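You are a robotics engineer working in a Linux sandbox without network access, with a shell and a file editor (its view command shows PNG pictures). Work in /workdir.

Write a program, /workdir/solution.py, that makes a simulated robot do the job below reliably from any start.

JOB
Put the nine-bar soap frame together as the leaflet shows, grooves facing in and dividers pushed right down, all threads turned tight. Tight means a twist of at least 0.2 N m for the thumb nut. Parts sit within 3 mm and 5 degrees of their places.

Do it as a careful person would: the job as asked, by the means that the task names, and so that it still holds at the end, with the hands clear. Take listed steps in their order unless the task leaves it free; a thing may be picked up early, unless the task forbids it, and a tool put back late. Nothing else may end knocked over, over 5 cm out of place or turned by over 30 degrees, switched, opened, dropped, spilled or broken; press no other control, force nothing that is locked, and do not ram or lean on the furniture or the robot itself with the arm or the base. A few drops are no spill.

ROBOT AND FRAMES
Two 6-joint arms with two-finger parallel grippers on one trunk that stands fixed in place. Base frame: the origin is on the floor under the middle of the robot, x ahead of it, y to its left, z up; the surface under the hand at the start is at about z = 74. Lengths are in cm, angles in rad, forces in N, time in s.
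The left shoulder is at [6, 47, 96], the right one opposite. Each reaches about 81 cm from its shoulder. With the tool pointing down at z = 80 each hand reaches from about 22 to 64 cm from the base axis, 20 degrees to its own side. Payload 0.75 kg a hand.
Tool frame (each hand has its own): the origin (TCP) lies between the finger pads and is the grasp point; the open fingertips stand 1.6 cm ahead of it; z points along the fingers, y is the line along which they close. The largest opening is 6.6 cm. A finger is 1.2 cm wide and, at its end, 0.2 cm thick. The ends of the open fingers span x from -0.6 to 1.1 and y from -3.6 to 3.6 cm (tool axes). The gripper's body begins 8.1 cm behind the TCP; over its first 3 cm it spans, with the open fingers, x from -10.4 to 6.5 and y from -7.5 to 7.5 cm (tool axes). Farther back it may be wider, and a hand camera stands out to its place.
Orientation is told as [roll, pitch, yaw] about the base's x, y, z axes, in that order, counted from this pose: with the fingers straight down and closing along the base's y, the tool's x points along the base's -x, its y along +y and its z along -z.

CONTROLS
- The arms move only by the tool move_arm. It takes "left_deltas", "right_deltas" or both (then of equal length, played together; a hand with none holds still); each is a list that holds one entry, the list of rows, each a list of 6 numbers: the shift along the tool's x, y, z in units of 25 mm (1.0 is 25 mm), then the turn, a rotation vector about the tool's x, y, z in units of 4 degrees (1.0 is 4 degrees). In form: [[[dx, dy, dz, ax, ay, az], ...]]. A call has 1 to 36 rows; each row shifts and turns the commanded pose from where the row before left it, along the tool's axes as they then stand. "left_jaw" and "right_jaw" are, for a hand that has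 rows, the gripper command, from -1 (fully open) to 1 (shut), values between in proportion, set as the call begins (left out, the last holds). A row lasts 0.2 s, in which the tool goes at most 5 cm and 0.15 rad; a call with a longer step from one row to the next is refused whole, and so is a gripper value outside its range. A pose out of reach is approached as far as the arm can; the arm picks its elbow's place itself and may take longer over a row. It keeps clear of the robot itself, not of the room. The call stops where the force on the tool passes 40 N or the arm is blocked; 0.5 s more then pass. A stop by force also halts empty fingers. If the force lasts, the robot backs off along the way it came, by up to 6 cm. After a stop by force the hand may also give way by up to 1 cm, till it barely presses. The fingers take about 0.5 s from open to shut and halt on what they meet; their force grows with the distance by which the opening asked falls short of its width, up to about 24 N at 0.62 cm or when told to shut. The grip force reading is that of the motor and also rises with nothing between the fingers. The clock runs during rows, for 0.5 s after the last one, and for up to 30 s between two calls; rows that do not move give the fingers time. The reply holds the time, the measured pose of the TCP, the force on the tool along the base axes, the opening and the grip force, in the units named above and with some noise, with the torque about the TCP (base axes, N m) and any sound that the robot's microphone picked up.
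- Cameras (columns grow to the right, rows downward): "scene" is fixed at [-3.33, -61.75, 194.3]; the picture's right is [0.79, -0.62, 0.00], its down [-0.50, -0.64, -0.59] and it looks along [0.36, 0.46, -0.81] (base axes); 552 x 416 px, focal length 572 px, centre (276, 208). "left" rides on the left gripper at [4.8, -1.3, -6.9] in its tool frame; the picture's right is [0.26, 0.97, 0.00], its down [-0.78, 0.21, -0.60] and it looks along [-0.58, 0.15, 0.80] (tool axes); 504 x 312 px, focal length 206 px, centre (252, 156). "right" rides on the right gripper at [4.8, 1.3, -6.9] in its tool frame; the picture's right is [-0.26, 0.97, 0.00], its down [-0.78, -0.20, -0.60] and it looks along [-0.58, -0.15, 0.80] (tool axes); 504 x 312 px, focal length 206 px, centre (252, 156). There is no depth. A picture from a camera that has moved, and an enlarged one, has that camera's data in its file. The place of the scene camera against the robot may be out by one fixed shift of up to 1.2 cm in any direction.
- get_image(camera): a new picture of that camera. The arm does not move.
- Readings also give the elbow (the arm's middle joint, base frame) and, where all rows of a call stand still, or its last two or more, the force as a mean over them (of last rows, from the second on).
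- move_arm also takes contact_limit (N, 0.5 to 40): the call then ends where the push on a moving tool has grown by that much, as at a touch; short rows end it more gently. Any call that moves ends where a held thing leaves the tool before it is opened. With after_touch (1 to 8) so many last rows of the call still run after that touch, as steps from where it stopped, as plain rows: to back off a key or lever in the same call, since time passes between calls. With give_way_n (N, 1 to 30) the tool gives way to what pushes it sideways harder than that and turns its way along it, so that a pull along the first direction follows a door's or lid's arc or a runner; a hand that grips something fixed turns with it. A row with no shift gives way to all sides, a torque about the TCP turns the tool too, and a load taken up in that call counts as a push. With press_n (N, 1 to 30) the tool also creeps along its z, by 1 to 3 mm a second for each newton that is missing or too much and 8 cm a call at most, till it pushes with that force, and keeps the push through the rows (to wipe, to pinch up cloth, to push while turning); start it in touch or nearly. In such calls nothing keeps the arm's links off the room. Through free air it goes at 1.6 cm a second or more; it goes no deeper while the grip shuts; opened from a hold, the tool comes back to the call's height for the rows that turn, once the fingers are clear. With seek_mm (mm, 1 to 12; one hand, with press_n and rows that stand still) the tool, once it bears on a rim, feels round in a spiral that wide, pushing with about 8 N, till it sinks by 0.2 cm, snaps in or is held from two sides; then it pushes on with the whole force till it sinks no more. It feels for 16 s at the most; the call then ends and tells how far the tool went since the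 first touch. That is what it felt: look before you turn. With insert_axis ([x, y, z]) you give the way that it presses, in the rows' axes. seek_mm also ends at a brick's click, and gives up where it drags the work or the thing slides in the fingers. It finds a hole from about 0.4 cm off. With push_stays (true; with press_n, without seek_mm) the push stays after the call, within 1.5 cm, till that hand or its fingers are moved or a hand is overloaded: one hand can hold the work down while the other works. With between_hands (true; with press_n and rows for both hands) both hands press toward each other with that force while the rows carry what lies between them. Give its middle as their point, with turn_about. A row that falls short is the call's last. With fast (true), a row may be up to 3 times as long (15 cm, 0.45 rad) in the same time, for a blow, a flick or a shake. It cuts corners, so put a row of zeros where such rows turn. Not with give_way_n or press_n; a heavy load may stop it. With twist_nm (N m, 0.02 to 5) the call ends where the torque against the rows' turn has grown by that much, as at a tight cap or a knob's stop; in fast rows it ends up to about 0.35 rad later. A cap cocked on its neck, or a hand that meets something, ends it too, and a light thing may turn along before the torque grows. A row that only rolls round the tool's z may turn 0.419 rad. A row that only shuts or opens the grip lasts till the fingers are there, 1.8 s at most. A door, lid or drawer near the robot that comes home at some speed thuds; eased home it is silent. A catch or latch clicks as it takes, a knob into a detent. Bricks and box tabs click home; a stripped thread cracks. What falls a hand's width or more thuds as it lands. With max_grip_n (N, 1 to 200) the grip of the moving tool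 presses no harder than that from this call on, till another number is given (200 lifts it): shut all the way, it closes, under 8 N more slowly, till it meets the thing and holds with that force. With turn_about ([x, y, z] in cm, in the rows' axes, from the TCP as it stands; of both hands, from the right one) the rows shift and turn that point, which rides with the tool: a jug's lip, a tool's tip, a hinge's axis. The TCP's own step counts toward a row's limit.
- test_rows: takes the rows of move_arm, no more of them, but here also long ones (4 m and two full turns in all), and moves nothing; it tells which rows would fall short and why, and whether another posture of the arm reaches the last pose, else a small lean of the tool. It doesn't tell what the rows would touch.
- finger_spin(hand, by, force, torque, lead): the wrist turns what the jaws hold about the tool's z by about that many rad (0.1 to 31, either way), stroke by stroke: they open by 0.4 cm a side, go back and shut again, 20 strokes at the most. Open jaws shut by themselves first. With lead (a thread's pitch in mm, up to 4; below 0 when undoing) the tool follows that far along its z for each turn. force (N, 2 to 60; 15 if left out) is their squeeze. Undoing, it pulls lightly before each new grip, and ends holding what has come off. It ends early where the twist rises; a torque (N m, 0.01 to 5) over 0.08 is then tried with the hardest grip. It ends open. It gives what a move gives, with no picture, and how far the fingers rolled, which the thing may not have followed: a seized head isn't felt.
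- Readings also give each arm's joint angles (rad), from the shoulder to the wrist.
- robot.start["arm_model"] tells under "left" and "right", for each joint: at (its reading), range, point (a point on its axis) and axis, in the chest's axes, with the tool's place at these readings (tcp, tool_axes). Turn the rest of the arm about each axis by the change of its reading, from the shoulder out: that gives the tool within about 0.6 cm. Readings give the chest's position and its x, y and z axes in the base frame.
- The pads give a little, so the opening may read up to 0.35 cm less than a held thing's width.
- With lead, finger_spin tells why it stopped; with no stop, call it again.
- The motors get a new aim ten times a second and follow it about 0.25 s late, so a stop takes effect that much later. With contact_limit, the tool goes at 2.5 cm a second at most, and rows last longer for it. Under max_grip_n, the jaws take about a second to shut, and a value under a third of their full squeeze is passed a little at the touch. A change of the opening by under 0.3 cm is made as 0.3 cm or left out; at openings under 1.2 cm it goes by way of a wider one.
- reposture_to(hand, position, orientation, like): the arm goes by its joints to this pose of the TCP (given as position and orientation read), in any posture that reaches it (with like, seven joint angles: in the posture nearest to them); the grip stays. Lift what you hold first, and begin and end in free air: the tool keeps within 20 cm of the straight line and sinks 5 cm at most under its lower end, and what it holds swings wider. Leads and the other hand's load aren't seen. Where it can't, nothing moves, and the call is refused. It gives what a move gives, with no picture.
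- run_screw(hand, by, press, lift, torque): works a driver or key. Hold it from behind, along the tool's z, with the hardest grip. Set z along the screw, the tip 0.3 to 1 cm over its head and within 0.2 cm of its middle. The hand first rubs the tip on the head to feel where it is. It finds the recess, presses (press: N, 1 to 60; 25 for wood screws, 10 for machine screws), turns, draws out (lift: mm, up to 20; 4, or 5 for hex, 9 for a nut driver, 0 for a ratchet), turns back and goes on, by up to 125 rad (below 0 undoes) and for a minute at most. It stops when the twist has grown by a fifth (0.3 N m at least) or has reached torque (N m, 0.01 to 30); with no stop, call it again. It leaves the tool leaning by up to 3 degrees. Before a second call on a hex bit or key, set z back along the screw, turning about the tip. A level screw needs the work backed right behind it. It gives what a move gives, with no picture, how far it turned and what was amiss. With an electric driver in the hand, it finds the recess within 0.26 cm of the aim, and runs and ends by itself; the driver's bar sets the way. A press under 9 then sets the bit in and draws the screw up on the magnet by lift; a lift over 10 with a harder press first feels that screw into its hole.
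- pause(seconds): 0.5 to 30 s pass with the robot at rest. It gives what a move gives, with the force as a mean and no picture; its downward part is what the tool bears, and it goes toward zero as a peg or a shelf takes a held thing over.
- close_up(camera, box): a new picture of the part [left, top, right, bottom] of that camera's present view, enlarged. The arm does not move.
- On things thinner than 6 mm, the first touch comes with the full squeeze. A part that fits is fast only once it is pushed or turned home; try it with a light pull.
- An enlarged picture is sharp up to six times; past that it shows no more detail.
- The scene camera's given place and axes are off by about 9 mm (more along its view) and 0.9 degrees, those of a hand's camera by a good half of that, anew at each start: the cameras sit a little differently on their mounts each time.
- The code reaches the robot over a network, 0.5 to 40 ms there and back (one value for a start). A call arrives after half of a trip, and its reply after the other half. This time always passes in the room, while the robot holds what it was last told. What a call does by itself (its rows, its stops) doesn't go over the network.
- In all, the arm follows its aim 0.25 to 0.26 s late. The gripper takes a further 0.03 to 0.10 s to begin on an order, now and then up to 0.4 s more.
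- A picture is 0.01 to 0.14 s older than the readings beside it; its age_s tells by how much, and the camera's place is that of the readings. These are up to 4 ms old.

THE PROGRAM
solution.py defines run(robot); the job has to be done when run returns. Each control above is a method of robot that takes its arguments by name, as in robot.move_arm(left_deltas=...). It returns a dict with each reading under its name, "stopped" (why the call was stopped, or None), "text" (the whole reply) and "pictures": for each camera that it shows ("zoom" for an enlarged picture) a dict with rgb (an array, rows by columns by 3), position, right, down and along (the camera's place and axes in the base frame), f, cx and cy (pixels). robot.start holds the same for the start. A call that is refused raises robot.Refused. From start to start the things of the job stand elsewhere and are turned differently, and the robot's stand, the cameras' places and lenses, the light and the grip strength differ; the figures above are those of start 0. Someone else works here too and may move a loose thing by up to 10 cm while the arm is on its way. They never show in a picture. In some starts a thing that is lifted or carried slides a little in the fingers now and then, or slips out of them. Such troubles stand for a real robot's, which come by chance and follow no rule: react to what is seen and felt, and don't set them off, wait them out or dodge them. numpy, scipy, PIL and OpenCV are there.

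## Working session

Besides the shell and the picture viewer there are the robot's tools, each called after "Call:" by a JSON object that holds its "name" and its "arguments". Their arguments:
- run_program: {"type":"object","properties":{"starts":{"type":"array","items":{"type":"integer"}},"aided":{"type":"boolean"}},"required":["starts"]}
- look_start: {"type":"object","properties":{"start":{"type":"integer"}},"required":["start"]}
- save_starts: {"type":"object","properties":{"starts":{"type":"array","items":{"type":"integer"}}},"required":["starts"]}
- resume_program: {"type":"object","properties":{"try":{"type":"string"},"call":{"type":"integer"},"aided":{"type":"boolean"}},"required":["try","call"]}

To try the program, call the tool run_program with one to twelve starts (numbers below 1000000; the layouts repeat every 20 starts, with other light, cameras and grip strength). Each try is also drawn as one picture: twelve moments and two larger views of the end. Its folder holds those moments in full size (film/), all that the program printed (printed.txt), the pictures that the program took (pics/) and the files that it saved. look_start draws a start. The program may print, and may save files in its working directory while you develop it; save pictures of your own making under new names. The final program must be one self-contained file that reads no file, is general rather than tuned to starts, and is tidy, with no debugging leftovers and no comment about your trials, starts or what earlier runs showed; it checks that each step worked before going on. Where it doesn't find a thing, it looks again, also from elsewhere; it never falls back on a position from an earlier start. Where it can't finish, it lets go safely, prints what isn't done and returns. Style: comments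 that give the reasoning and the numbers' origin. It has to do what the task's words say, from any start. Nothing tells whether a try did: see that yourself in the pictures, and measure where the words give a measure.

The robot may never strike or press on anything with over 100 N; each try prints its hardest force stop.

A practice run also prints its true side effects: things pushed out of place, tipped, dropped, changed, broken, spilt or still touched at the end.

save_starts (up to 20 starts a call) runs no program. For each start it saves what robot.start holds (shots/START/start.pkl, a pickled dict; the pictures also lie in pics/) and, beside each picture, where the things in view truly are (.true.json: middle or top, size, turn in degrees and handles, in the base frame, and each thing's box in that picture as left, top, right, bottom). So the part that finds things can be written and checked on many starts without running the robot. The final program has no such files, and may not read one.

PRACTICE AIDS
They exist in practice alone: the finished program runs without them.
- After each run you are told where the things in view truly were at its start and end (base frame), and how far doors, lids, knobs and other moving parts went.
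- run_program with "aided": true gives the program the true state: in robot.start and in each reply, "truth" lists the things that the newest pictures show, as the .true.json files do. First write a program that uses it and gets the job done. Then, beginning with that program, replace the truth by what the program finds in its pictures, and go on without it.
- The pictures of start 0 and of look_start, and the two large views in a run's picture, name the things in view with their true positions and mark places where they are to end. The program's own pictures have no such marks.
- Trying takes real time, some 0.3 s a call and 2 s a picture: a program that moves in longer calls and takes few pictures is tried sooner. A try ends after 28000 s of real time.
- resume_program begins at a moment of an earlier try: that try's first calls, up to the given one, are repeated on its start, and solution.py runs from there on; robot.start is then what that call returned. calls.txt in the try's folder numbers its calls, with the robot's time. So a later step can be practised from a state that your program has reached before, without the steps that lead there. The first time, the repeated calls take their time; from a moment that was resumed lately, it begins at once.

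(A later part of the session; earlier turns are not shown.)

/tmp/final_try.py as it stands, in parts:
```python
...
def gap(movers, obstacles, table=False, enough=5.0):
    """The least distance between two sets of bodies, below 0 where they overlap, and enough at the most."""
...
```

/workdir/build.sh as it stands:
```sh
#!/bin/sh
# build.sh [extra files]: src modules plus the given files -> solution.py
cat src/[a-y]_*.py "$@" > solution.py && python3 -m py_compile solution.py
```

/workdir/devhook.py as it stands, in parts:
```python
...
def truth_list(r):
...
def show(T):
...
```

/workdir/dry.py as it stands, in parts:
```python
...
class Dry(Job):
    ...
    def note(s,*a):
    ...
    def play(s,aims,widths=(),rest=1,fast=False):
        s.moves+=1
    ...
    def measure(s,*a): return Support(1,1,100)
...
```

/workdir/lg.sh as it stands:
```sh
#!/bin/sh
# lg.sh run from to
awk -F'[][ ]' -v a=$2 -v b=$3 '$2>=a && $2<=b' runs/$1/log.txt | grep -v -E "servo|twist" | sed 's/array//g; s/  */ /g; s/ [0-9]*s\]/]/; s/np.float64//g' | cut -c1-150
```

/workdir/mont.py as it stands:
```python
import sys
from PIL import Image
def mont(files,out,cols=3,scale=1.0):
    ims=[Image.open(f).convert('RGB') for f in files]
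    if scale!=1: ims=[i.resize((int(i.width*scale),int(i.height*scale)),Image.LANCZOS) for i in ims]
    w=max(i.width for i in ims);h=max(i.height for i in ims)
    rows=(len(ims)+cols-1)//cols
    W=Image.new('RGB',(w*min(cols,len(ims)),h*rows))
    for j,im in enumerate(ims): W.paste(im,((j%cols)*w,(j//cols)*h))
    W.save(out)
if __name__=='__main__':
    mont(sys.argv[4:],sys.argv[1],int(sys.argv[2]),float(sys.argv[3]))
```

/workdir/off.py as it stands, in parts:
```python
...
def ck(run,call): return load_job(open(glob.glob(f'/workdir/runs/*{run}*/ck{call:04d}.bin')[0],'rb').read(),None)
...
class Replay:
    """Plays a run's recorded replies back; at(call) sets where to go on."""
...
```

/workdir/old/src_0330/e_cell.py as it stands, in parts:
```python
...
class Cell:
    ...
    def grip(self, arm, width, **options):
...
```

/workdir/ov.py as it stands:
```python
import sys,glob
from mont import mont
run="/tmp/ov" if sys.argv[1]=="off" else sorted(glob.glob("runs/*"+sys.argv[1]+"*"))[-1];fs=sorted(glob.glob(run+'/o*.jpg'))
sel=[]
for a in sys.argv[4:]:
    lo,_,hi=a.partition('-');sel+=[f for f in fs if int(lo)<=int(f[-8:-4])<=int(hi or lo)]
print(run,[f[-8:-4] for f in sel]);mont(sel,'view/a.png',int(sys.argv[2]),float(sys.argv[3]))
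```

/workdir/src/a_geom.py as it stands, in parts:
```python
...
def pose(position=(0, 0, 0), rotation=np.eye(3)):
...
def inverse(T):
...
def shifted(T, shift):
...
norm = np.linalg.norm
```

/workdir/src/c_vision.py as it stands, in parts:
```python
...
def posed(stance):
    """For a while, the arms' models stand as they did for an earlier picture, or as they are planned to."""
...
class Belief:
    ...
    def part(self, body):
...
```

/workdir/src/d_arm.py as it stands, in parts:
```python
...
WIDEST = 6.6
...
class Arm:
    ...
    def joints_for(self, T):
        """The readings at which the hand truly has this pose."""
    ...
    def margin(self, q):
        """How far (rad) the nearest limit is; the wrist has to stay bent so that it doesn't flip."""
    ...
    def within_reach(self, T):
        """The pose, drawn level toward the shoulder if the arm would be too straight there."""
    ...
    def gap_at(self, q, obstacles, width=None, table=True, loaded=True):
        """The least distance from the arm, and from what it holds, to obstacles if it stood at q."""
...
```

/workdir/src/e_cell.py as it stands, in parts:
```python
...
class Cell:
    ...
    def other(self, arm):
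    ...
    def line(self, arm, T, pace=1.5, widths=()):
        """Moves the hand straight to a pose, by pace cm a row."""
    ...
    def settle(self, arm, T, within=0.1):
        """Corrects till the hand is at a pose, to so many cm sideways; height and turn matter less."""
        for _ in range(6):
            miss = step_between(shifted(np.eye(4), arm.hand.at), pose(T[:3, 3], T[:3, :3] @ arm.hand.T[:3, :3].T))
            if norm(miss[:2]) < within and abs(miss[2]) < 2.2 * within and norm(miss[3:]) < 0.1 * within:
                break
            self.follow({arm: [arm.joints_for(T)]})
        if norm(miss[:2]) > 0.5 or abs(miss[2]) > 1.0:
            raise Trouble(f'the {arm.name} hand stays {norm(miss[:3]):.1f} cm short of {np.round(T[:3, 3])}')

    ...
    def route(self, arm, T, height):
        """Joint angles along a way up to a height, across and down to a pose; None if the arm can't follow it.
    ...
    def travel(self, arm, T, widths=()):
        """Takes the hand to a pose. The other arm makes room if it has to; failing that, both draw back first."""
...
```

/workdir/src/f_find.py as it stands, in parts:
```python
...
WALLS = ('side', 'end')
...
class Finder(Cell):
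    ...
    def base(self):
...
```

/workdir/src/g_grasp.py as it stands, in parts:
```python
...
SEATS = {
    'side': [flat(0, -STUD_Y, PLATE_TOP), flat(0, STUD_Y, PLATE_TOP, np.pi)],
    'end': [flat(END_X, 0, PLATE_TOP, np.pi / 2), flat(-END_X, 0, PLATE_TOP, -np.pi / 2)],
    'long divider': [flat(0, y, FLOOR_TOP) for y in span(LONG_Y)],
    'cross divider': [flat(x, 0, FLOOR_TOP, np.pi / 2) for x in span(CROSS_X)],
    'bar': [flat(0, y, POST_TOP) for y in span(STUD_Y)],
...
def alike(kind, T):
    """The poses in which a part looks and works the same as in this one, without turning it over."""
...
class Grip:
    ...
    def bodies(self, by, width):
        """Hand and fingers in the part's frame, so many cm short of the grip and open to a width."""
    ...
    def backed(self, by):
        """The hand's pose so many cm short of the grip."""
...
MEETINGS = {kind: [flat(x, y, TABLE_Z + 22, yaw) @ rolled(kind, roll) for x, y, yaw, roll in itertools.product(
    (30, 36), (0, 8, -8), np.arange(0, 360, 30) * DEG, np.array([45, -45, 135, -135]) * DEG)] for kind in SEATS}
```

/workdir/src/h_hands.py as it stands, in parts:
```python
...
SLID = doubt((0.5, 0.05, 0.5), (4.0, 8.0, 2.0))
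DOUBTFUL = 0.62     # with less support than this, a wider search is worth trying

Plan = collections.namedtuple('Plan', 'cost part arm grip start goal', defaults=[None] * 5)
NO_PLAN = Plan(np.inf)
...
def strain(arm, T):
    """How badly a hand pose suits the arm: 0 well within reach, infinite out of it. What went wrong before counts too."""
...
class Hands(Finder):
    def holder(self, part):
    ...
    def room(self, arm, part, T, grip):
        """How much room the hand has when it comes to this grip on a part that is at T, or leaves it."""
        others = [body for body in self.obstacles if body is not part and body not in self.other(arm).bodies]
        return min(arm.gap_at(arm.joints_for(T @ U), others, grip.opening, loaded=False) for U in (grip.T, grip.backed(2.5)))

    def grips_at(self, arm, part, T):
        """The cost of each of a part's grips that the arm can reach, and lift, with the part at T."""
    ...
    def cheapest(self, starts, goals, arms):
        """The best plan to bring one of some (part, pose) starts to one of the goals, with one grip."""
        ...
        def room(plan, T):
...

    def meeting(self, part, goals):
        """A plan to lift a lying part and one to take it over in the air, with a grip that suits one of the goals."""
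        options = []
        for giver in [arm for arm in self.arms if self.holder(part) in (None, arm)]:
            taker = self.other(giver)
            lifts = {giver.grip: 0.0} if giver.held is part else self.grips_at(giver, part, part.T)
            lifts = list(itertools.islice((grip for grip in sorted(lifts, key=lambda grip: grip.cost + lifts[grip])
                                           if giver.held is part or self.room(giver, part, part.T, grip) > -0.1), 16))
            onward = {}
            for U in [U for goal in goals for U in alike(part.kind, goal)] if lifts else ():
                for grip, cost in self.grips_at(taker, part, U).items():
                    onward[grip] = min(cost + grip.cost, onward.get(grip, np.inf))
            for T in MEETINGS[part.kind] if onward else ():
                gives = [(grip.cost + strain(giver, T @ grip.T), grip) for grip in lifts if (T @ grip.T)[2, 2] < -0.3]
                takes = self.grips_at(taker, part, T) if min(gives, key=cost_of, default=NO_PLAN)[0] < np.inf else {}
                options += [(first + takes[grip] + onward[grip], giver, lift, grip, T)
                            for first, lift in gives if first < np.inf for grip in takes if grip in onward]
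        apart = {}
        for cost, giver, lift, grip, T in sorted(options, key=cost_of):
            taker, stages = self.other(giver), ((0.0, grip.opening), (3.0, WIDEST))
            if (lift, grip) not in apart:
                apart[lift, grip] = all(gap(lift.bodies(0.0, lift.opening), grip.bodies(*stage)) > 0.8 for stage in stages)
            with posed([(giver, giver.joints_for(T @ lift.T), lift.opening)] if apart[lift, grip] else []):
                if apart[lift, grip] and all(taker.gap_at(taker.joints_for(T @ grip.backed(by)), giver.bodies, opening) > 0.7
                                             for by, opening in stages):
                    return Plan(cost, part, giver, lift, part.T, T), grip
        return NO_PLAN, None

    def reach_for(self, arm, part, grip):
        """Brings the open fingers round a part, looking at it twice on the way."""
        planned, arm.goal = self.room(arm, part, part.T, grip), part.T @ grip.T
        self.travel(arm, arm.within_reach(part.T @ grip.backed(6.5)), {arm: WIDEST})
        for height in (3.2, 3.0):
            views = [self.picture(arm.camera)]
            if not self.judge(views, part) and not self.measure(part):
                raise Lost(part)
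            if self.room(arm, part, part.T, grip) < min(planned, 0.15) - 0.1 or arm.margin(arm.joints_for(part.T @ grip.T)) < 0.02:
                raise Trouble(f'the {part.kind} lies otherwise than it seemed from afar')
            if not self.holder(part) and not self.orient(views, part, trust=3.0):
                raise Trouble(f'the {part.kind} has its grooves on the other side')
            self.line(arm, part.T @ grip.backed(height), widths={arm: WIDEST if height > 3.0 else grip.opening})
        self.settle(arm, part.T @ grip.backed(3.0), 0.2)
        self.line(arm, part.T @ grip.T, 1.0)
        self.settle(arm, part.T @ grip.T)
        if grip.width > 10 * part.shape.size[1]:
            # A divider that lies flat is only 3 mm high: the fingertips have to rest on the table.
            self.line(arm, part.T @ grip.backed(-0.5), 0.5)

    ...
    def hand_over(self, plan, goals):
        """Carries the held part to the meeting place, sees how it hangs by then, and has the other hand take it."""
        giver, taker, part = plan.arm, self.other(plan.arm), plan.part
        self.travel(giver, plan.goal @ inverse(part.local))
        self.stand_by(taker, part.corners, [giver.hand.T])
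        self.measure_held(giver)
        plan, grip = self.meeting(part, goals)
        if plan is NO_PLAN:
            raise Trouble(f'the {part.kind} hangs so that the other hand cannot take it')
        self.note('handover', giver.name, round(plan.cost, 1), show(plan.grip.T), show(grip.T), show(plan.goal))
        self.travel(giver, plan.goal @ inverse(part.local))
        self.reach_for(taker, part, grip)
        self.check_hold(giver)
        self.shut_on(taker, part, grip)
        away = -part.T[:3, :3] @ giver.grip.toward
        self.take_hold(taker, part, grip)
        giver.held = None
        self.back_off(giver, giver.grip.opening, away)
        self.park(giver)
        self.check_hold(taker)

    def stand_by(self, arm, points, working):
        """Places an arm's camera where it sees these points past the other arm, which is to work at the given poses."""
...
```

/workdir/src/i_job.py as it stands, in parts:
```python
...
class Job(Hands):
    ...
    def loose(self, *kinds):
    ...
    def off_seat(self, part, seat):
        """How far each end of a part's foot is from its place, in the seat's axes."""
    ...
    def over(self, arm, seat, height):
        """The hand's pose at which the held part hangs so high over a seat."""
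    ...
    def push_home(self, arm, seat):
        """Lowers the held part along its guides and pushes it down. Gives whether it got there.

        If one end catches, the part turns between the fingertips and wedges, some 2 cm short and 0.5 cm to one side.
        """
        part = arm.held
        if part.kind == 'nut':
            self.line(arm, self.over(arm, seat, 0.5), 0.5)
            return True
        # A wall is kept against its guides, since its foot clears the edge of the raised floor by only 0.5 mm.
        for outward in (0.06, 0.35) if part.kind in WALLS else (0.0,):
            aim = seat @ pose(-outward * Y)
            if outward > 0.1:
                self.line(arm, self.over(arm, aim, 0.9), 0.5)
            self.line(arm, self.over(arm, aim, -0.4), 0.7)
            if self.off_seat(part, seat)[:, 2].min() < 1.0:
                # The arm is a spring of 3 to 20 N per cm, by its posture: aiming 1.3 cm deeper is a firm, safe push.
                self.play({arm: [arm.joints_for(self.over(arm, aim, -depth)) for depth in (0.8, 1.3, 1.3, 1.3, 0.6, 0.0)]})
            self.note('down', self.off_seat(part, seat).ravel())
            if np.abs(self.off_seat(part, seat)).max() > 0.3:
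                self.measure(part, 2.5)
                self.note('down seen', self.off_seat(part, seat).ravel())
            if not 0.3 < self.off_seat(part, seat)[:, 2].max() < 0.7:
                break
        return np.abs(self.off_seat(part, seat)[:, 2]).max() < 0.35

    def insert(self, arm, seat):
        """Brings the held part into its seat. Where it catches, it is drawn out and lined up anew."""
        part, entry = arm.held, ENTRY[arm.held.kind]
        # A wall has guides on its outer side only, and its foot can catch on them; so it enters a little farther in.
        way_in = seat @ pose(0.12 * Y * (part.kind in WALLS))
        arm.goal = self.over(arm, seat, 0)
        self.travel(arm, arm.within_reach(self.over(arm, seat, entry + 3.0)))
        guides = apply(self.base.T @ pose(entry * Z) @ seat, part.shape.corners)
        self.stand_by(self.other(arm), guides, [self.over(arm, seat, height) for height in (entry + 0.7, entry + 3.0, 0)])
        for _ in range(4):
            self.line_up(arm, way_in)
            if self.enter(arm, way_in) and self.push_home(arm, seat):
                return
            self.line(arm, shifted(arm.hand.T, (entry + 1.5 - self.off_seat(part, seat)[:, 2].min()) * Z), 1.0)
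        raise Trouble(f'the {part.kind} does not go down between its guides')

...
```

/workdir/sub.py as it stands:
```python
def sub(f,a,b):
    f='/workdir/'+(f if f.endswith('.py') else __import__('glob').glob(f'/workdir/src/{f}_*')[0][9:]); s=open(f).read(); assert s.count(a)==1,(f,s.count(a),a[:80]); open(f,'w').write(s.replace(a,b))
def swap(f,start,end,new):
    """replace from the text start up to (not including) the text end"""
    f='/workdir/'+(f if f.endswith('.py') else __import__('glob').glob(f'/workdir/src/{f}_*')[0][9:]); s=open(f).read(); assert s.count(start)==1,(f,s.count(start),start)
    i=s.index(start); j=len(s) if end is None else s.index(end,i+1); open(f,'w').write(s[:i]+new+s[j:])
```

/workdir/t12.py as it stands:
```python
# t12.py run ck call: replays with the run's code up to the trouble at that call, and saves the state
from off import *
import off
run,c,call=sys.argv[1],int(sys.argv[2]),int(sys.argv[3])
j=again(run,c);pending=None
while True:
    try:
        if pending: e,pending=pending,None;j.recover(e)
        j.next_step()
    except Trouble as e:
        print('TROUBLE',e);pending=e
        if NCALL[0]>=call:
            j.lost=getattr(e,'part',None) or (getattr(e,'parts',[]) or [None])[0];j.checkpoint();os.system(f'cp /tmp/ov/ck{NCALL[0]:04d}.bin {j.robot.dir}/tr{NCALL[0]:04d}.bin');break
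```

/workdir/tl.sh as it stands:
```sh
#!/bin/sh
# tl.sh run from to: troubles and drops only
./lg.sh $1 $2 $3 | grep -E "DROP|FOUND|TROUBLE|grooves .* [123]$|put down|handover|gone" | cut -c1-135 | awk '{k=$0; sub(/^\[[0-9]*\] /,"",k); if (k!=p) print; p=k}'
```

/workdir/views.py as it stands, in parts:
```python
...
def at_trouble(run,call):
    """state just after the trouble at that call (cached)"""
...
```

```bash
cd /workdir && ./lg.sh 033_start165 256 320 | head -40; python3 ov.py 033_start165 3 0.5 272-274 283-285; python3 - <<'E'
from off import *
r=Replay('033_start165')
for n in list(range(274,279)):
    e=r.log[n];rep=e[3]
    print(n,e[1],{k:(v if 'deltas' not in k else len(v[0])) for k,v in e[2].items() if k!='box'},rep.get('right_position'),rep.get('right_orientation'),rep.get('right_wrist_force'),rep.get('right_grip_width'))
print([(t['name'],t['centre'],t['yaw'],t['tilt']) for t in truth_list(r.log[274][3])])
E
```

```text
[256] shut end 4.52 [-0.02 0.04 -0.09] [-0.16 0.16 -0.15]
[259] DROP end [ 48.56 -37.21 85.67]
[260] TEXT heard: thud
[261] TROUBLE the arm was stopped: dropped on purpose
[270] gone cross divider
[270] grooves 1.5 0
[270] relocated end []
[270] FOUND end [ 47.73 -37.47 76.77] x [-0.16 0.99 0. ] z [0.99 0.16 0.01] TRUE [47.7, -37.5, 76.7] y-81.0 t90
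[270] FOUND cross divider [ 44.82 -42.51 76.91] x [-0. 1. -0.] z [-0.07 0. 1. ] TRUE [44.7, -42.5, 76.9] y-90.0 t3
[272] judged {end: ([ 0.98, 0.96, 141. ])}
[272] grooves 1.5 0
[274] judged {end: ([ 0.84, 0.68, 168. ])}
[274] grooves 1.5 0
[277] stopped: stopped in row 4 (right hand): the force on the tool passed its limit at 52 N (the readings are from after the stop); the commanded pos
[277] TROUBLE the arm was stopped: stopped in row 4 (right hand): the force on the tool passed its limit at 52 N (the readings are from after the stop
[285] judged {base: ([ 0.81, 0.76, 314. ]), end: ([ 0.84, 0.58, 115. ])}
[285] TROUBLE the end lies otherwise than it seemed from afar
[293] judged {end: ([ 0.78, 0.67, 138. ])}
[293] grooves 1.5 0
[295] judged {end: ([ 0.7 , 0.54, 169. ])}
[295] grooves 1.5 0
[299] shut end 4.82 [-0.05 0.01 0.02] [-0.05 -0.19 0.95]
[301] stand by left 0.78 True
[305] judged {base: ([ 0.83, 0.79, 529. ]), end: ([ 0.54, 0.51, 345. ])}
[308] in hand [0.38 0.35 0.41 0.44 0.58 0.49 0.36 0.33 0.27]
[311] wider end [ 0.34 0.21 362. ] [ 0.58 0.5 351. ]
[311] judged {base: ([ 0.84, 0.79, 510. ]), end: ([ 0.58, 0.5 , 351. ])}
[311] handover right 5.5 [2.65 1.27 2.15] [89.76 -0.23 0.37] [-3.76 0. 4.26] [178.25 0. 25.05] [36. -1.63 94.37] [ 0. 68.88 166.3 ]
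[314] wider end [ 0.27 0.26 37. ] [ 0.37 0.37 37. ]
[314] judged {base: ([ 0.69, 0.62, 214. ]), end: ([ 0.37, 0.37, 37. ])}
[317] judged {base: ([ 0.7 , 0.62, 618. ]), end: ([ 0.57, 0.5 , 332. ])}
[319] judged {base: ([ 0.65, 0.59, 235. ]), end: ([ 0.14, 0.18, 43. ])}
runs/033_start165 ['0272', '0274', '0285']
274 get_image {'camera': 'right'} None None None None
275 move_arm {'right_deltas': 4, 'right_jaw': -0.8181818181818183, 'fast': False} [47.62, -36.85, 80.98] [-0.011, -0.014, -1.361] [1.0, -0.2, -0.5] 6.0
276 move_arm {'right_deltas': 6, 'fast': False} [48.41, -36.83, 80.47] [0.026, -0.018, -1.359] [-5.3, -0.4, 31.7] 6.16
277 move_arm {'right_deltas': 4, 'fast': False} [48.29, -36.81, 80.55] [0.023, -0.016, -1.358] [-4.5, -1.1, 10.1] 6.08
278 pause {'seconds': 1.0} [48.29, -36.81, 80.58] [0.023, -0.016, -1.358] [-5.5, -0.2, 5.3] 6.08
[('frame base', [33.3, -13.6, 78.4], -91.0, 0), ('frame side', [25.2, -13.5, 77.9], 90.0, 0), ('frame side', [41.4, -13.7, 77.9], -91.0, 0), ('frame end', [47.7, -37.5, 76.7], -81.0, 90), ('frame end', [33.5, -3.1, 77.9], -1.0, 0), ('long divider', [42.5, 14.9, 76.9], -92.0, 0), ('long divider', [46.1, 14.8, 76.9], -92.0, 0), ('cross divider', [41.2, -42.5, 76.9], -90.0, 0), ('cross divider', [44.7, -42.5, 76.9], -90.0, 3), ('clamp bar', [38.3, 15.0, 76.2], -92.0, 0), ('clamp bar', [31.5, 15.1, 75.7], -81.0, 5), ('thumb nut', [27.3, 6.0, 74.8], 64.0, 0), ('thumb nut', [34.7, -40.1, 75.6], 90.0, 0), ('thumb nut', [34.7, -44.9, 75.6], 90.0, 0), ('thumb nut', [37.8, -59.7, 74.8], 99.0, 0), ('short parts rack', [43.2, -42.5, 75.1], -90.0, 0)]
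```

View /workdir/view/a.png

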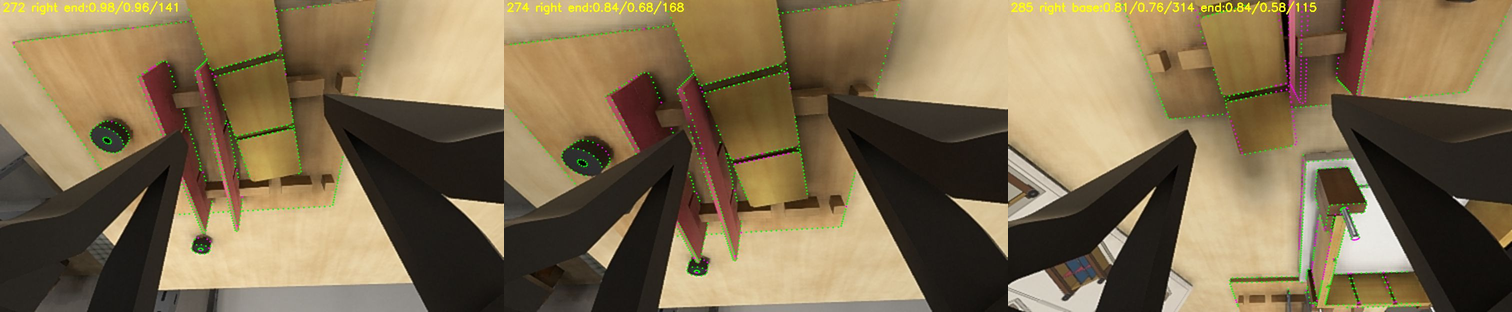

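```bash
cd /workdir && ./lg.sh 033_start167 372 412 | head -40; ./tl.sh 033_start164 0 2000 | head -12; ls runs/033_start164/tr* runs/033_start167/tr* runs/033_start167/ck*| head -40 | xargs -n1 basename | tr '\n' ' '
```

```text
[372] relocated cross divider []
[372] FOUND cross divider [ 39.67 -14.22 76.62] x [0. 0.98 0.21] z [-1. -0. 0.03] TRUE [40.1, -14.0, 76.6] y-90.0 t90
[374] judged {base: ([ 0.85, 0.81, 350. ]), cross divider: ([ 0.9 , 0.71, 81. ])}
[376] judged {base: ([ 0.87, 0.82, 364. ]), cross divider: ([ 0.9 , 0.73, 96. ])}
[380] shut cross divider 4.07 [-0.09 0.01 0.43] [-0. -0.02 0.08]
[382] stand by left 0.78 True
[387] judged {base: ([ 0.75, 0.72, 1148. ]), cross divider: ([ 0.89, 0.75, 230. ])}
[387] handover right 1.3 [ 1.7 -1.15 2.04] [ 8.86 -121.33 -124.41] [-2.35 0. 3.85] [180. 0. 0.] [31.29 -8.74 94.52] [-40.73 -23.51 56.77]
[392] judged {base: ([ 0.76, 0.75, 85. ]), cross divider: ([ 0.87, 0.83, 85. ])}
[394] judged {base: ([ 0.68, 0.65, 73. ]), cross divider: ([ 0.8 , 0.79, 103. ])}
[398] shut cross divider 0.18 [0.04 0.03 0.02] [ 0.03 -0.1 -0.08]
[402] checkpoint t 859.2
[403] stand by right 0.78 True
[407] judged {base: ([ 0.75, 0.73, 1060. ]), cross divider: ([ 0.87, 0.69, 238. ])}
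[407] handover left 8.6 [-2.3 0.02 3.87] [-179.57 0.28 -0.09] [7.08 0. 3.77] [ -0. -150. -0.] [30. -9.48 94.52] [ 0. 68.88 166.3 ]
[410] TROUBLE the right arm has no clear way to [ 23. -3. 102.]
[411] TROUBLE the left arm has no clear way to [27. 8. 97.]
[412] TROUBLE the left arm has no clear way to [27. 8. 97.]
[40] put down nut [26.8 17.95 74.84] TRUE [26.6, 18.1, 74.8] y-28.0 t0
[76] DROP side [49.63 29.91 85.79]
[78] TROUBLE the arm was stopped: dropped on purpose
[87] gone side
[91] FOUND side [54.47 29.8 77.15] x [0.03 1. 0. ] z [ 0.13 -0. 0.99] TRUE [54.1, 30.3, 77.1] y-91.0 t7
[91] FOUND side [51.5 29.87 76.91] x [ 0.03 1. -0. ] z [ 0.99 -0.03 0.14] TRUE [51.1, 30.3, 76.9] y-91.0 t83
[91] TROUBLE the left arm has no clear way to [56. 30. 86.]
[92] TROUBLE the left arm has no clear way to [56. 28. 86.]
[93] TROUBLE the left arm has no clear way to [56. 33. 86.]
[94] TROUBLE the left arm has no clear way to [56. 32. 86.]
[95] TROUBLE the left arm has no clear way to [55. 27. 86.]
[97] TROUBLE the left arm has no clear way to [56. 33. 86.]
tr0078.bin tr0091.bin tr0092.bin tr0093.bin tr0094.bin tr0095.bin tr0096.bin ck0020.bin ck0040.bin ck0097.bin ck0128.bin ck0171.bin ck0224.bin ck0254.bin ck0285.bin ck0346.bin ck0402.bin tr0050.bin tr0184.bin tr0299.bin tr0358.bin tr0410.bin tr0411.bin tr0412.bin tr0413.bin tr0414.bin tr0415.bin tr0416.bin 
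```

```bash
cd /workdir && cat > /tmp/p.py <<'E'
from views import *
j,r=at_trouble('033_start164',92)
print([(b.kind,b.middle) for b in j.loose('side')], [(b.kind,b.at) for b in j.keep_off])
a=j.arms[0]
parts=j.loose('side');goals=[j.base.T@T for T in SEATS['side']]
plan=j.cheapest([(p,p.T) for p in parts],goals,j.arms);print(plan.cost,plan.part.middle,show(plan.grip.T))
for by in (0,2.5,4,6.5):
    T=a.within_reach(plan.part.T@plan.grip.backed(by));q=a.joints_for(T)
    print(by,T[:3,3],a.margin(q),{b.kind:round(g,2) for b in j.obstacles if b is not plan.part and (g:=a.gap_at(q,[b],WIDEST,table=False))<3})
T=a.within_reach(plan.part.T@plan.grip.backed(6.5))
for h in 74+np.array([12,15,18,21,25,31]):
    p=j.route(a,T,h);print(h,p is not None, p and min(a.gap_at(q,j.obstacles) for q in p))
print('---167')
j=ck('033_start167',402)
a=j.arms[0];part=a.held;print(part.middle,show(a.grip.T),[p is not None for p in j.seated['cross divider']])
for k,T in enumerate(SEATS['cross divider']):
  for U in alike(part.kind,j.base.T@T):
    H=U@a.grip.T;q=a.joints_for(H);print(k,H[:3,3],a.margin(q),strain(a,H),strain(a,shifted(H,5*Z)),j.room(a,part,U,a.grip),{b.kind:round(g,2) for b in j.obstacles if b is not part and (g:=a.gap_at(q,[b],a.grip.opening,table=False,loaded=False))<.5})
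E
OPENBLAS_NUM_THREADS=1 python3 - < /tmp/p.py
```

```text
[('side', array([54.47, 29.8 , 77.15])), ('side', array([51.5 , 29.87, 76.91]))] [('room', array([23.25,  0.  , 74.  ])), ('leaflet', array([64.25,  3.54, 74.  ]))]
7.0737205250607715 [54.47 29.8  77.15] [-1.76  0.    4.26] [178.25   0.    25.05]
0 [54.68 28.03 79.09] 0.19311574086530664 {'long rack': np.float64(2.23), 'side': np.float64(0.59), 'leaflet': np.float64(0.57)}
2.5 [55.   28.02 81.57] 0.2154489416328405 {'side': np.float64(2.22), 'leaflet': np.float64(0.29)}
4 [55.19 28.01 83.06] 0.22530760908677477 {'leaflet': np.float64(0.1)}
6.5 [55.51 28.   85.54] 0.1617918304991045 {'leaflet': np.float64(-0.18)}
86 True -0.19540690218272871
89 True -0.19891132888743535
92 True -0.17862133599165908
95 True -0.1786213359916573
99 True -0.19030930432272797
105 True -0.17862133599165908
---167
[30.03 -7.81 96.34] [-2.35  0.    3.85] [180.   0.   0.] [True, False]
0 [32.43 -0.24 79.84] 0.31002893100375867 0.007853525419700727 0.007842629826520243 -0.29153834191913897 {'long divider': np.float64(-0.29)}
0 [32.41  4.46 79.84] 0.4141215054400254 0.20127540135871952 0.20121832587664412 -0.2700151056212793 {'long divider': np.float64(-0.27)}
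1 [39.13 -0.21 79.84] 0.143666803587657 0.858507787871841 1.6005461582699332 -0.2748097956586597 {'long divider': np.float64(-0.27)}
1 [39.11  4.49 79.84] 0.31880433961197635 0.18522675869805508 0.18517222736157277 -0.26369789792587706 {'long divider': np.float64(-0.26)}
```

```bash
cd /workdir && cat > /tmp/p.py <<'E'
from sub import *
swap('i','        # A wall is kept against its guides, since','    def insert(','''        # A wall is kept against its guides, since its foot clears the edge of the raised floor by only 0.5 mm.
        # If it comes to stand on that edge, 4 mm high, it is lifted and pressed against them harder.
        for outward in (0.06, 0.3) if part.kind in WALLS else (0.0,):
            aim = seat @ pose(-outward * Y)
            if outward > 0.1:
                self.line(arm, self.over(arm, aim, 0.9), 0.5)
            self.line(arm, self.over(arm, aim, -0.4), 0.7)
            if self.off_seat(part, seat)[:, 2].min() < 1.0:
                # The arm is a spring of 3 to 20 N per cm, by its posture: aiming 1.3 cm deeper is a firm, safe push.
                # It ends slack, or a finger would spring against the part as it opens, and drag it up.
                push = [self.over(arm, aim, -depth) for depth in (0.8, 1.3, 1.3, 1.3)]
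                self.play({arm: [arm.joints_for(T) for T in push + [self.over(arm, seat, -0.6), self.over(arm, seat, 0)]]})
            self.note('down', self.off_seat(part, seat).ravel())
            if np.abs(self.off_seat(part, seat)).max() > 0.3:
                self.measure(part, 2.5)
                self.note('down seen', self.off_seat(part, seat).ravel())
            heights = self.off_seat(part, seat)[:, 2]
            if heights.min() < 0.3 or heights.max() > 0.7:
                break
        return np.abs(heights).max() < 0.35

''')
sub('e','''            if norm(miss[:2]) < within and abs(miss[2]) < 2.2 * within and norm(miss[3:]) < 0.1 * within:
                break
''','''            # Friction leaves a centimetre at the most; where much more is missing, correcting would only push on something.
            if norm(miss[:2]) < within and abs(miss[2]) < 2.2 * within and norm(miss[3:]) < 0.1 * within or norm(miss[:3]) > 1.6:
                break
''')
sub('h','''        return min(arm.gap_at(arm.joints_for(T @ U), others, grip.opening, loaded=False) for U in (grip.T, grip.backed(2.5)))
''','''        poses = T @ grip.T, T @ grip.backed(2.5), arm.within_reach(T @ grip.backed(APPROACH))
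        return min(arm.gap_at(arm.joints_for(U), others, grip.opening, loaded=False) for U in poses)
''')
sub('h',"arm.within_reach(part.T @ grip.backed(6.5))","arm.within_reach(part.T @ grip.backed(APPROACH))")
sub('h',"DOUBTFUL = 0.62     # with less support than this, a wider search is worth trying\n","DOUBTFUL = 0.62     # with less support than this, a wider search is worth trying\nAPPROACH = 6.5      # from this far before a grip, the hand's camera has the part and its neighbours in view\n")
swap('h','    def meeting(','    def reach_for(','''    def lifts(self, arm, part):
        """The handiest grips on a part where it is, with their costs. That a finger may brush a neighbour counts too."""
        if arm.held is part:
            return {arm.grip: 0.0}
        costs = {grip: grip.cost + cost for grip, cost in self.grips_at(arm, part, part.T).items()}
        rooms = ((grip, self.room(arm, part, part.T, grip)) for grip in sorted(costs, key=costs.get))
        costs = {grip: costs[grip] + 20 * max(0.25 - room, 0)
                 for grip, room in itertools.islice(((grip, room) for grip, room in rooms if room > -0.1), 48)}
        return {grip: costs[grip] for grip in sorted(costs, key=costs.get)[:16]}

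    def meeting(self, part, goals):
        """A plan to lift a lying part and one to take it over in the air, with a grip that suits one of the goals."""
        options = []
        for giver in [arm for arm in self.arms if self.holder(part) in (None, arm)]:
            taker, lifts, onward = self.other(giver), self.lifts(giver, part), {}
            for U in [U for goal in goals for U in alike(part.kind, goal)] if lifts else ():
                for grip, cost in self.grips_at(taker, part, U).items():
                    onward[grip] = min((cost + grip.cost, U), onward.get(grip, NO_PLAN), key=cost_of)
            for T in MEETINGS[part.kind] if onward else ():
                gives = [(cost + strain(giver, T @ grip.T), grip) for grip, cost in lifts.items() if (T @ grip.T)[2, 2] < -0.3]
                takes = self.grips_at(taker, part, T) if min(gives, key=cost_of, default=NO_PLAN)[0] < np.inf else {}
                options += [(first + takes[grip] + onward[grip][0], giver, lift, grip, T, onward[grip][1])
                            for first, lift in gives if first < np.inf for grip in takes if grip in onward]
        apart, roomy = {}, {}
        for cost, giver, lift, grip, T, goal in sorted(options, key=cost_of):
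            taker, stages = self.other(giver), ((0.0, grip.opening), (3.0, WIDEST), (APPROACH, WIDEST))
            if (lift, grip) not in apart:
                apart[lift, grip] = all(gap(lift.bodies(0.0, lift.opening), grip.bodies(*stage)) > 0.8 for stage in stages)
            if apart[lift, grip] and (taker, grip) not in roomy:
                roomy[taker, grip] = self.room(taker, part, goal, grip) > 0.1
            if apart[lift, grip] and roomy[taker, grip]:
                with posed([(giver, giver.joints_for(T @ lift.T), lift.opening)]):
                    fixed = self.trunk + self.keep_off
                    if giver.gap_at(giver.q, fixed) > 1.3 and all(
                            taker.gap_at(taker.joints_for(T @ grip.backed(by)), giver.bodies + fixed, opening) > 0.7
                            for by, opening in stages):
                        return Plan(cost, part, giver, lift, part.T, T), grip
        return NO_PLAN, None

''')
sub('h','''        self.travel(giver, plan.goal @ inverse(part.local))
        self.stand_by(taker''','''        giver.goal = plan.goal @ inverse(part.local)
        self.travel(giver, giver.goal)
        self.stand_by(taker''')
sub('h','''        self.travel(giver, plan.goal @ inverse(part.local))
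        self.reach_for(taker''','''        giver.goal = plan.goal @ inverse(part.local)
        self.travel(giver, giver.goal)
        self.reach_for(taker''')
E
python3 - < /tmp/p.py; cat dry.py | head -80; cat t14.py
```

```text
# kinematic dry run of the whole job on true layouts: dry.py [-v] layouts...
from off import *
import json
def truth_things(start):
    seen={}
    for c in ['scene','left','right']:
        for t in json.load(open(f'/workdir/shots/{start%20}/pics/000_{c}.true.json'))['things']: seen[(t['name'],tuple(t['centre']))]=t
    return list(seen.values())
def world(start):
    ts=[t for t in truth_things(start) if t['name'] in KIND];out=[];racks={}
    for rk,k in(('long rack','long divider'),('short rack','cross divider')):
        ds=[t for t in ts if t['name']==k];m=np.mean([t['centre'] for t in ds],0)
        racks[rk]=Body(rk,flat(m[0],m[1],74,ds[0]['yaw']*DEG)@pose((0,.2,0)));out.append(racks[rk])
    for t in ts:
        k=KIND[t['name']];tilt=t['tilt']*DEG if t['tilt']!=180 else 0
        opts=[Body(k,flat(*t['centre'],t['yaw']*DEG+(np.pi if k in('side','end') else 0)+y)@rolled(k,s*tilt)) for s in(1,-1) for y in ((0,np.pi/2) if k=='nut' else (0,))]
        b=max(opts,key=lambda b:gap([b],list(racks.values()),True))
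        if k in PLATES: b.hand_to(racks['long rack' if k in('side','long divider') else 'short rack'])
        out.append(b)
    return out
import off;off.PITCH=5.0;off.MOST_TRIES=12
class Dry(Job):
    def __init__(s,st):
        class R: start=pickle.load(open(f'/workdir/shots/{st%20}/start.pkl','rb'))
        super().__init__(R);s.surveys=9;s.last={};s.out=[];s.moves=0;s.touch=None
        for b in world(st): s.add(b,doubt(.01,.01))
        s.first_yaw=yaw_of(s.base.T);racks=s.all_of('long rack','short rack');s.front=s.all_of('short rack')[0].at[0]-19.9
        s.keep_off[0].put(flat(s.front,0,74));s.keep_off+=[Body('leaflet',flat(s.front+41,np.mean([r.at[1] for r in racks]),74))]
    def note(s,*a):
        if a[0] in('plan','TROUBLE','handover','tighten','HIT','base at') or V: s.out.append(' '.join(map(str,a)))
    def checkpoint(s): pass
    def call(s,*a,**k): return {}
    def settle(s,arm,T,within=0): s.follow({arm:[arm.joints_for(T)]})
    def play(s,aims,widths=(),rest=1,fast=False):
        s.moves+=1
        for arm,w in dict(widths).items(): arm.stand(arm.q,w)
        for arm,own in aims.items():
            if own:
                arm.stand(own[-1],arm.width);arm.aim=own[-1]
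            arm.torque=-.5*arm.hand.T[:3,2]
    def follow(s,paths,widths=(),fast=False):
        for arm,path in paths.items():
            g=min(arm.gap_at(q,[b for b in s.obstacles if b.kind!='nut' and not(arm.held and (b.kind.endswith('rack') or s.base in b.chain()))],dict(widths).get(arm),table=not arm.held) for q in path)
            if g<-.05 and len(paths)==1: s.note('HIT',round(g,1),sys._getframe(2).f_code.co_name,sys._getframe(3).f_code.co_name)
        super().follow(paths,widths,fast)
    def shut_on(s,arm,part,grip): arm.stand(arm.q,grip.width)
    def picture(s,*a): return None
    def fit(s,*a,**k): return {}
    def judge(s,*a): return Support(1,1,100)
    def orient(s,*a,**k): return True
    def measure(s,*a): return Support(1,1,100)
    def survey(s): pass
V='-v' in sys.argv
if __name__=='__main__':
  for st in [int(a) for a in sys.argv[1:] if a[0]!='-']:
    t0=time.time();j=Dry(st);MOST_TRIES=12
    try: j.work()
    except Exception: j.out.append(traceback.format_exc()[-500:])
    costs=[l.split(' [')[0].split() for l in j.out if l.startswith('plan')]
    print(st,'done',j.progress(),'moves',j.moves,f'{time.time()-t0:.0f}s',j.base.at[:2],round(yaw_of(j.base.T)/DEG),'over',round(j.front-j.base.corners[:,0].min(),1),' '.join(c[1][0]+c[-3][0].upper()+c[-2]+('' if c[-1]=='True' else '>') for c in costs),flush=True)
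    for l in dict.fromkeys(j.out):
        if V or l.startswith(('TROUBLE','HIT','Trace','handover')) or 'Error' in l: print('   ',l[:500 if 'Error' in l else 150])
# dry run with one part put in an odd pose: t14.py layout:kind:roll:dx ...
from dry import *
import off
for a in sys.argv[1:]:
    st,kind,roll,dx=a.split(':');kind=kind.replace('_',' ');roll=float(roll)*DEG
    t0=time.time();j=Dry(int(st));p=max(j.all_of(kind),key=lambda b:b.at[0]);rack=p.parent;p.hand_to(None)
    m=p.middle+float(dx)*X
    p.put(flat(m[0],m[1],74+middle_height(kind,roll)+(0.8 if float(dx)==0 else 0),yaw_of(p.T))@rolled(kind,roll))
    goal=sum(len(SEATS[k]) for k in ORDER[:ORDER.index(kind)+1])
    _n=j.next_step;j.next_step=lambda:j.progress()<goal and _n()
    j.relocate=lambda lost:None
    try: j.work()
    except Exception: j.out.append(traceback.format_exc()[-500:])
    print(a,p.middle,'done',j.progress(),'of',goal,f'{time.time()-t0:.0f}s',flush=True)
    for l in dict.fromkeys(j.out):
        if l.startswith(('TROUBLE','HIT','Trace','handover')) or 'Error' in l: print('   ',l[:500 if 'Error' in l else 130])
```

```bash
cd /workdir && export OPENBLAS_NUM_THREADS=1; (timeout 560 python3 dry.py 0 1 2 3 4 5 6 7 8 9 > /tmp/d1.txt 2>&1 &) ; timeout 560 python3 dry.py 10 11 12 13 14 15 16 17 18 19 > /tmp/d2.txt 2>&1; sleep 15; cat /tmp/d1.txt /tmp/d2.txt | cut -c1-190
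```

```text
0 done 18 moves 351 69s [38.8  2.3] -180 over 3.0 sL0.1 sL3.6 eR0.2 eR4.0 lL0.1 lL0.4 cR0.4 cR1.4 bL0.1 bL3.4 nR0.0 nR1.1 nR1.2 nR6.6> nL0.3
1 done 18 moves 351 64s [37.8 -2.5] -90 over 1.0 sL0.2 sL2.4 eR0.1 eR4.7> eL0.6 lL0.4 lL0.8 cR0.1 cR0.4 bL0.0 bL2.5 nR0.0 nR0.0 nR1.2 nR11.2
2 done 18 moves 366 62s [37.8 -2.2] -90 over 1.0 sL0.2 sL2.2 eR0.1 eR4.7> eL0.6 lL0.3 lL0.7 cR0.1 cR0.4 bL0.0 bL2.3 nR0.0 nR0.0 nR1.2 nR4.0> nL0.0
3 done 18 moves 361 88s [ 32.8 -13.9] -90 over 1.0 sL2.7 sL6.6 eR0.1 eR0.1 lL2.7 lL4.1 cR0.1 cR0.1 bR0.1 bR5.5 nR0.0 nR0.0 nR0.0 nR0.7
    handover left 0.5 [-1.87  1.07  0.6 ] [  -8.61  123.13 -123.13] [2.35 0.   1.8 ] [  0. 180.   0.] [36.    0.42 95.58] [45.  0.  0.]
4 done 18 moves 352 61s [35.8  1.4] -180 over 1.0 sL0.1 sL2.7 eR0.2 eR2.1 lL0.1 lL0.2 cR0.0 cR0.4 bL0.1 bL4.4 nR0.0 nL0.0 nR0.3 nR4.9> nL0.8
5 done 18 moves 334 56s [ 32.8 -13.5] -90 over 1.0 sL3.8 sL6.4 eR0.1 eR0.1 lL2.5 lL3.9 cR0.1 cR0.1 bL1.7 bR6.1 nR0.0 nR0.0 nR0.0 nR0.6
6 done 18 moves 366 67s [37.8 -1.5] -90 over 1.0 sL0.2 sL2.0 eR0.1 eR4.7> eL0.5 lL0.2 lL0.5 cR0.1 cR0.5 bL0.0 bL2.0 nR0.0 nR0.0 nR1.3 nR4.0> nL0.0
7 done 18 moves 336 64s [35.8  1.2] 180 over 1.0 sL0.1 sL3.0 eR0.2 eR2.0 lL0.1 lL0.3 cR0.1 cR0.4 bL0.1 bL3.3 nR0.0 nR0.3 nR0.5 nR4.3> nL0.3
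10 done 18 moves 353 57s [32.8  2.9] -90 over 1.0 sL0.1 sL0.2 eR0.1 eR4.5> eL0.2 lL0.1 lL0.1 cR0.1 cR1.6 bL0.1 bL0.2 nL0.0 nR0.0 nR0.0 nR2.6
    HIT -0.1 put_down stow
11 done 18 moves 368 57s [37.8 -2.6] -90 over 1.0 sL0.1 sL2.4 eR0.1 eR4.7> eL0.6 lL0.4 lL0.9 cR0.1 cR0.4 bL0.1 bL4.1 nR0.0 nR0.0 nR1.2 nR4.0> nL0.0
12 done 18 moves 380 91s [37.8 -2.6] -90 over 1.0 sL0.1 sL2.4 eR0.1 eR4.7> eL0.6 lL0.4 lL0.8 cR0.1 cR0.4 bL0.1 bR2.1 nR0.0 nL0.0 nR0.0 nR4.0> nL0.0
    handover left 2.1 [-0.44  0.97  0.6 ] [  -8.61 -123.13  123.13] [-3.87  0.    1.92] [  0. 172.   0.] [36.   -7.58 95.58] [45.  0.  0.]
13 done 18 moves 350 66s [32.55 -0.5 ] -90 over -3.7 sL0.1 sL0.5 eR0.1 eR4.4> eL0.2 lL0.1 lL0.1 cR0.1 cR0.2 bL0.0 bL0.5 nR0.0 nR0.0 nL0.3 nR1.2
14 done 18 moves 348 66s [38.94  2.8 ] -85 over 1.0 sL0.1 sL0.7 eR0.1 eR4.6> eL0.1 lL0.1 lL0.2 cR0.3 cR3.2 bL0.1 bL0.8 nR0.0 nR0.3 nR3.0 nR4.7> nL0.0
15 done 18 moves 367 57s [37.8 -2.5] -90 over 1.0 sL0.1 sL2.3 eR0.1 eR4.7> eL0.6 lL0.4 lL0.8 cR0.1 cR0.4 bL0.0 bL2.5 nR0.0 nR0.0 nR1.2 nR4.0> nL0.0
16 done 18 moves 368 67s [37.8 -2.9] -90 over 1.0 sL0.1 sL2.6 eR0.1 eR4.8> eL0.6 lL0.4 lL1.0 cR0.1 cR0.3 bL0.1 bL2.7 nR0.0 nL0.0 nR0.0 nR4.1> nL0.0
17 done 18 moves 365 73s [37.8 -2.6] -90 over 1.0 sL0.1 sL2.4 eR0.1 eR4.7> eL0.6 lL0.4 lL0.9 cR0.1 cR0.4 bL0.0 bL2.6 nR0.0 nR0.0 nR1.2 nR4.0> nL0.0
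```

```bash
cd /workdir && export OPENBLAS_NUM_THREADS=1; (SRC=/workdir/old/src_033 timeout 560 python3 dry.py 1 8 9 18 19 > /tmp/d1.txt 2>&1 &) ; timeout 560 python3 dry.py 8 9 18 19 > /tmp/d2.txt 2>&1; python3 dry.py -v 1 | grep -E "plan nut|put down|base goal" ; cat /tmp/d1.txt /tmp/d2.txt | cut -c1-190
```

```text
    base goal [37.8 -2.5 74. ] [  0.   0. -90.] [bar]
    put down bar [31.8  29.36 74.6 ] 
    base goal [37.8 -2.5 74. ] [  0.   0. -90.] []
    base goal False []
    put down end [37.8 -2.5 78.3] 
    plan nut right 0.0 True [0.34 0.09 2.1 ] [  23.49 -178.46   -0.  ]
    plan nut right 0.0 True [ 0.09 -0.34  2.1 ] [109.58 142.8    0.  ]
    plan nut right 1.2 True [-0.06  0.06  2.3 ] [ 63.14 152.43  -8.87]
    plan nut right 11.2 True [ 0.68 -0.68  2.27] [-136.93   56.72   63.85]
1 done 18 moves 351 69s [37.8 -2.5] -90 over 1.0 sL0.2 sL2.4 eR0.1 eR4.7> eL0.6 lL0.4 lL0.8 cR0.1 cR0.4 bL0.0 bL2.5 nR0.0 nR0.0 nR1.2 nR11.2
8 done 18 moves 367 65s [36.42 -5.  ] -10 over 2.0 sL0.1 sL4.6> sR0.1 eR0.1 eR0.3 lL0.5 lL2.3 cR0.1 cR0.1 bL0.1 bL4.6> bR0.1 nR0.0 nR0.0 nR0.1 nR2.7
    HIT -0.1 put_down stow
9 done 18 moves 369 73s [44.66 -3.7 ] 175 over 3.0 sL0.5 sL9.1> sR0.5 eR0.1 eR4.1 lL1.8 lL5.7 cR0.1 cR1.0 bL0.4 bL7.4> bR1.7 nR0.0 nR0.6 nR1.1 nR8.4> nL4.4
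18 done 18 moves 367 58s [35.8 -3.2] 0 over 1.0 sL0.1 sL4.7> sR0.1 eR0.1 eR0.7 lL0.1 lL1.9 cR0.1 cR0.1 bL0.1 bL4.7> bR0.1 nR0.0 nR0.0 nR0.0 nR4.3
19 done 18 moves 348 54s [38.94  2.4 ] -85 over 1.0 sL0.1 sL0.8 eR0.1 eR4.6> eL0.1 lL0.1 lL0.2 cR0.2 cR2.9 bL0.1 bL4.5 nR0.0 nR0.3 nR2.8 nR4.0> nL0.0
8 done 18 moves 367 64s [36.42 -5.  ] -10 over 2.0 sL0.1 sL4.6> sR0.1 eR0.1 eR0.3 lL0.5 lL2.3 cR0.1 cR0.1 bL0.1 bL4.6> bR0.1 nR0.0 nR0.0 nR0.1 nR2.7
    HIT -0.1 put_down stow
9 done 18 moves 369 75s [44.66 -3.7 ] 175 over 3.0 sL0.5 sL9.1> sR0.5 eR0.1 eR4.1 lL1.8 lL5.7 cR0.1 cR1.0 bL0.4 bL7.4> bR1.7 nR0.0 nR0.6 nR1.1 nR8.4> nL4.4
18 done 18 moves 367 62s [35.8 -3.2] 0 over 1.0 sL0.1 sL4.7> sR0.1 eR0.1 eR0.7 lL0.1 lL1.9 cR0.1 cR0.1 bL0.1 bL4.7> bR0.1 nR0.0 nR0.0 nR0.0 nR4.3
19 done 18 moves 348 58s [38.94  2.4 ] -85 over 1.0 sL0.1 sL0.8 eR0.1 eR4.6> eL0.1 lL0.1 lL0.2 cR0.2 cR2.9 bL0.1 bL4.5 nR0.0 nR0.3 nR2.8 nR4.0> nL0.0
```

```bash
cd /workdir && export OPENBLAS_NUM_THREADS=1; (timeout 560 python3 t14.py 0:end:90:5 3:side:90:5 9:end:180:0 13:long_divider:90:8 > /tmp/d1.txt 2>&1 &) ; timeout 560 python3 t14.py 0:cross_divider:90:8 7:side:180:0 13:end:-90:5 > /tmp/d2.txt 2>&1; sleep 30; cat /tmp/d1.txt /tmp/d2.txt | cut -c1-190
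```

```text
0:end:90:5 [ 63.2  -27.5   74.55] done 3 of 4 30s
    TROUBLE no hand can bring a end from where it lies to where it has to go
3:side:90:5 [58.2  14.6  74.55] done 1 of 2 71s
    handover left 0.5 [-1.87  1.07  0.6 ] [  -8.61  123.13 -123.13] [2.35 0.   1.8 ] [  0. 180.   0.] [36.    0.42 95.58] [45.  0.  0.
    TROUBLE no hand can bring a side from where it lies to where it has to go
9:end:180:0 [55.07 -4.61 77.9 ] done 4 of 4 42s
    handover right 0.5 [-2.56  0.    0.33] [0. 8. 0.] [1.35 1.31 2.3 ] [   0.    127.28 -127.28] [31.41 -8.81 97.63] [  74.33 -128.75 
    handover left 1.1 [1.35 1.31 2.3 ] [   0.    127.28 -127.28] [-3.35  0.    4.25] [180.   0.   0.] [31.41  8.81 94.37] [ 40.73 -23.
13:long_divider:90:8 [46.7  31.8  74.15] done 5 of 6 36s
    TROUBLE no hand can bring a long divider from where it lies to where it has to go
0:cross_divider:90:8 [ 57.8  -27.5   74.15] done 7 of 8 36s
    TROUBLE no hand can bring a cross divider from where it lies to where it has to go
7:side:180:0 [35.8  -6.85 77.9 ] done 2 of 2 55s
    handover left 1.5 [-1.56  0.    0.33] [0. 8. 0.] [2.35 1.31 2.3 ] [   0.    127.28 -127.28] [28.59 -7.19 97.63] [119.82  69.18  28
    handover right 0.5 [2.35 1.31 2.3 ] [  -0.   -127.28  127.28] [-2.35  0.    4.25] [180.   0.   0.] [28.59  7.19 94.37] [ 26.96  46
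13:end:-90:5 [32.55  9.95 77.9 ] done 4 of 4 60s
    handover right 0.5 [-1.56 -1.5   2.08] [-81.86   6.58  -5.72] [2.35 0.   4.25] [  0. 180.   0.] [29.19 -1.41 94.37] [-43.95  11.78
```

```bash
cd /workdir && export OPENBLAS_NUM_THREADS=1; (SRC=/workdir/old/src_033 timeout 560 python3 t14.py 0:end:90:5 3:side:90:5  > /tmp/d1.txt 2>&1 &) ; SRC=/workdir/old/src_033 timeout 560 python3 t14.py 0:cross_divider:90:8 13:long_divider:90:8 > /tmp/d2.txt 2>&1; sleep 30; cat /tmp/d1.txt /tmp/d2.txt | cut -c1-190
```

```text
0:end:90:5 [ 63.2  -27.5   74.55] done 3 of 4 29s
0:cross_divider:90:8 [ 57.8  -27.5   74.15] done 7 of 8 28s
    TROUBLE no hand can bring a cross divider from where it lies to where it has to go
13:long_divider:90:8 [46.7  31.8  74.15] done 5 of 6 34s
    TROUBLE no hand can bring a long divider from where it lies to where it has to go
```

```bash
cd /workdir && sleep 20; cat /tmp/d1.txt | cut -c1-190; export OPENBLAS_NUM_THREADS=1; SRC=/workdir/old/src_033 timeout 560 python3 t14.py 0:end:90:5 | cut -c1-190
```

```text
0:end:90:5 [ 63.2  -27.5   74.55] done 3 of 4 29s
    TROUBLE no hand can bring a end from where it lies to where it has to go
3:side:90:5 [58.2  14.6  74.55] done 1 of 2 66s
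    handover right 1.4 [1.35 0.95 0.6 ] [  -0.   -127.28  127.28] [-3.35  0.    1.8 ] [180.   0.   0.] [29.63  7.79 95.58] [ 26.96  46
    TROUBLE no hand can bring a side from where it lies to where it has to go
0:end:90:5 [ 63.2  -27.5   74.55] done 3 of 4 27s
    TROUBLE no hand can bring a end from where it lies to where it has to go
```

```bash
cd /workdir && cp -r src old/src_034 && ./build.sh devhook.py && tail -5 solution.py
```

```text
            job=Job(robot)
        (globals().get('experiment') or do_job)(job)
    except Exception:
        say(traceback.format_exc()[-900:])
    say('end');print(open('log.txt').read()[-150:])
```

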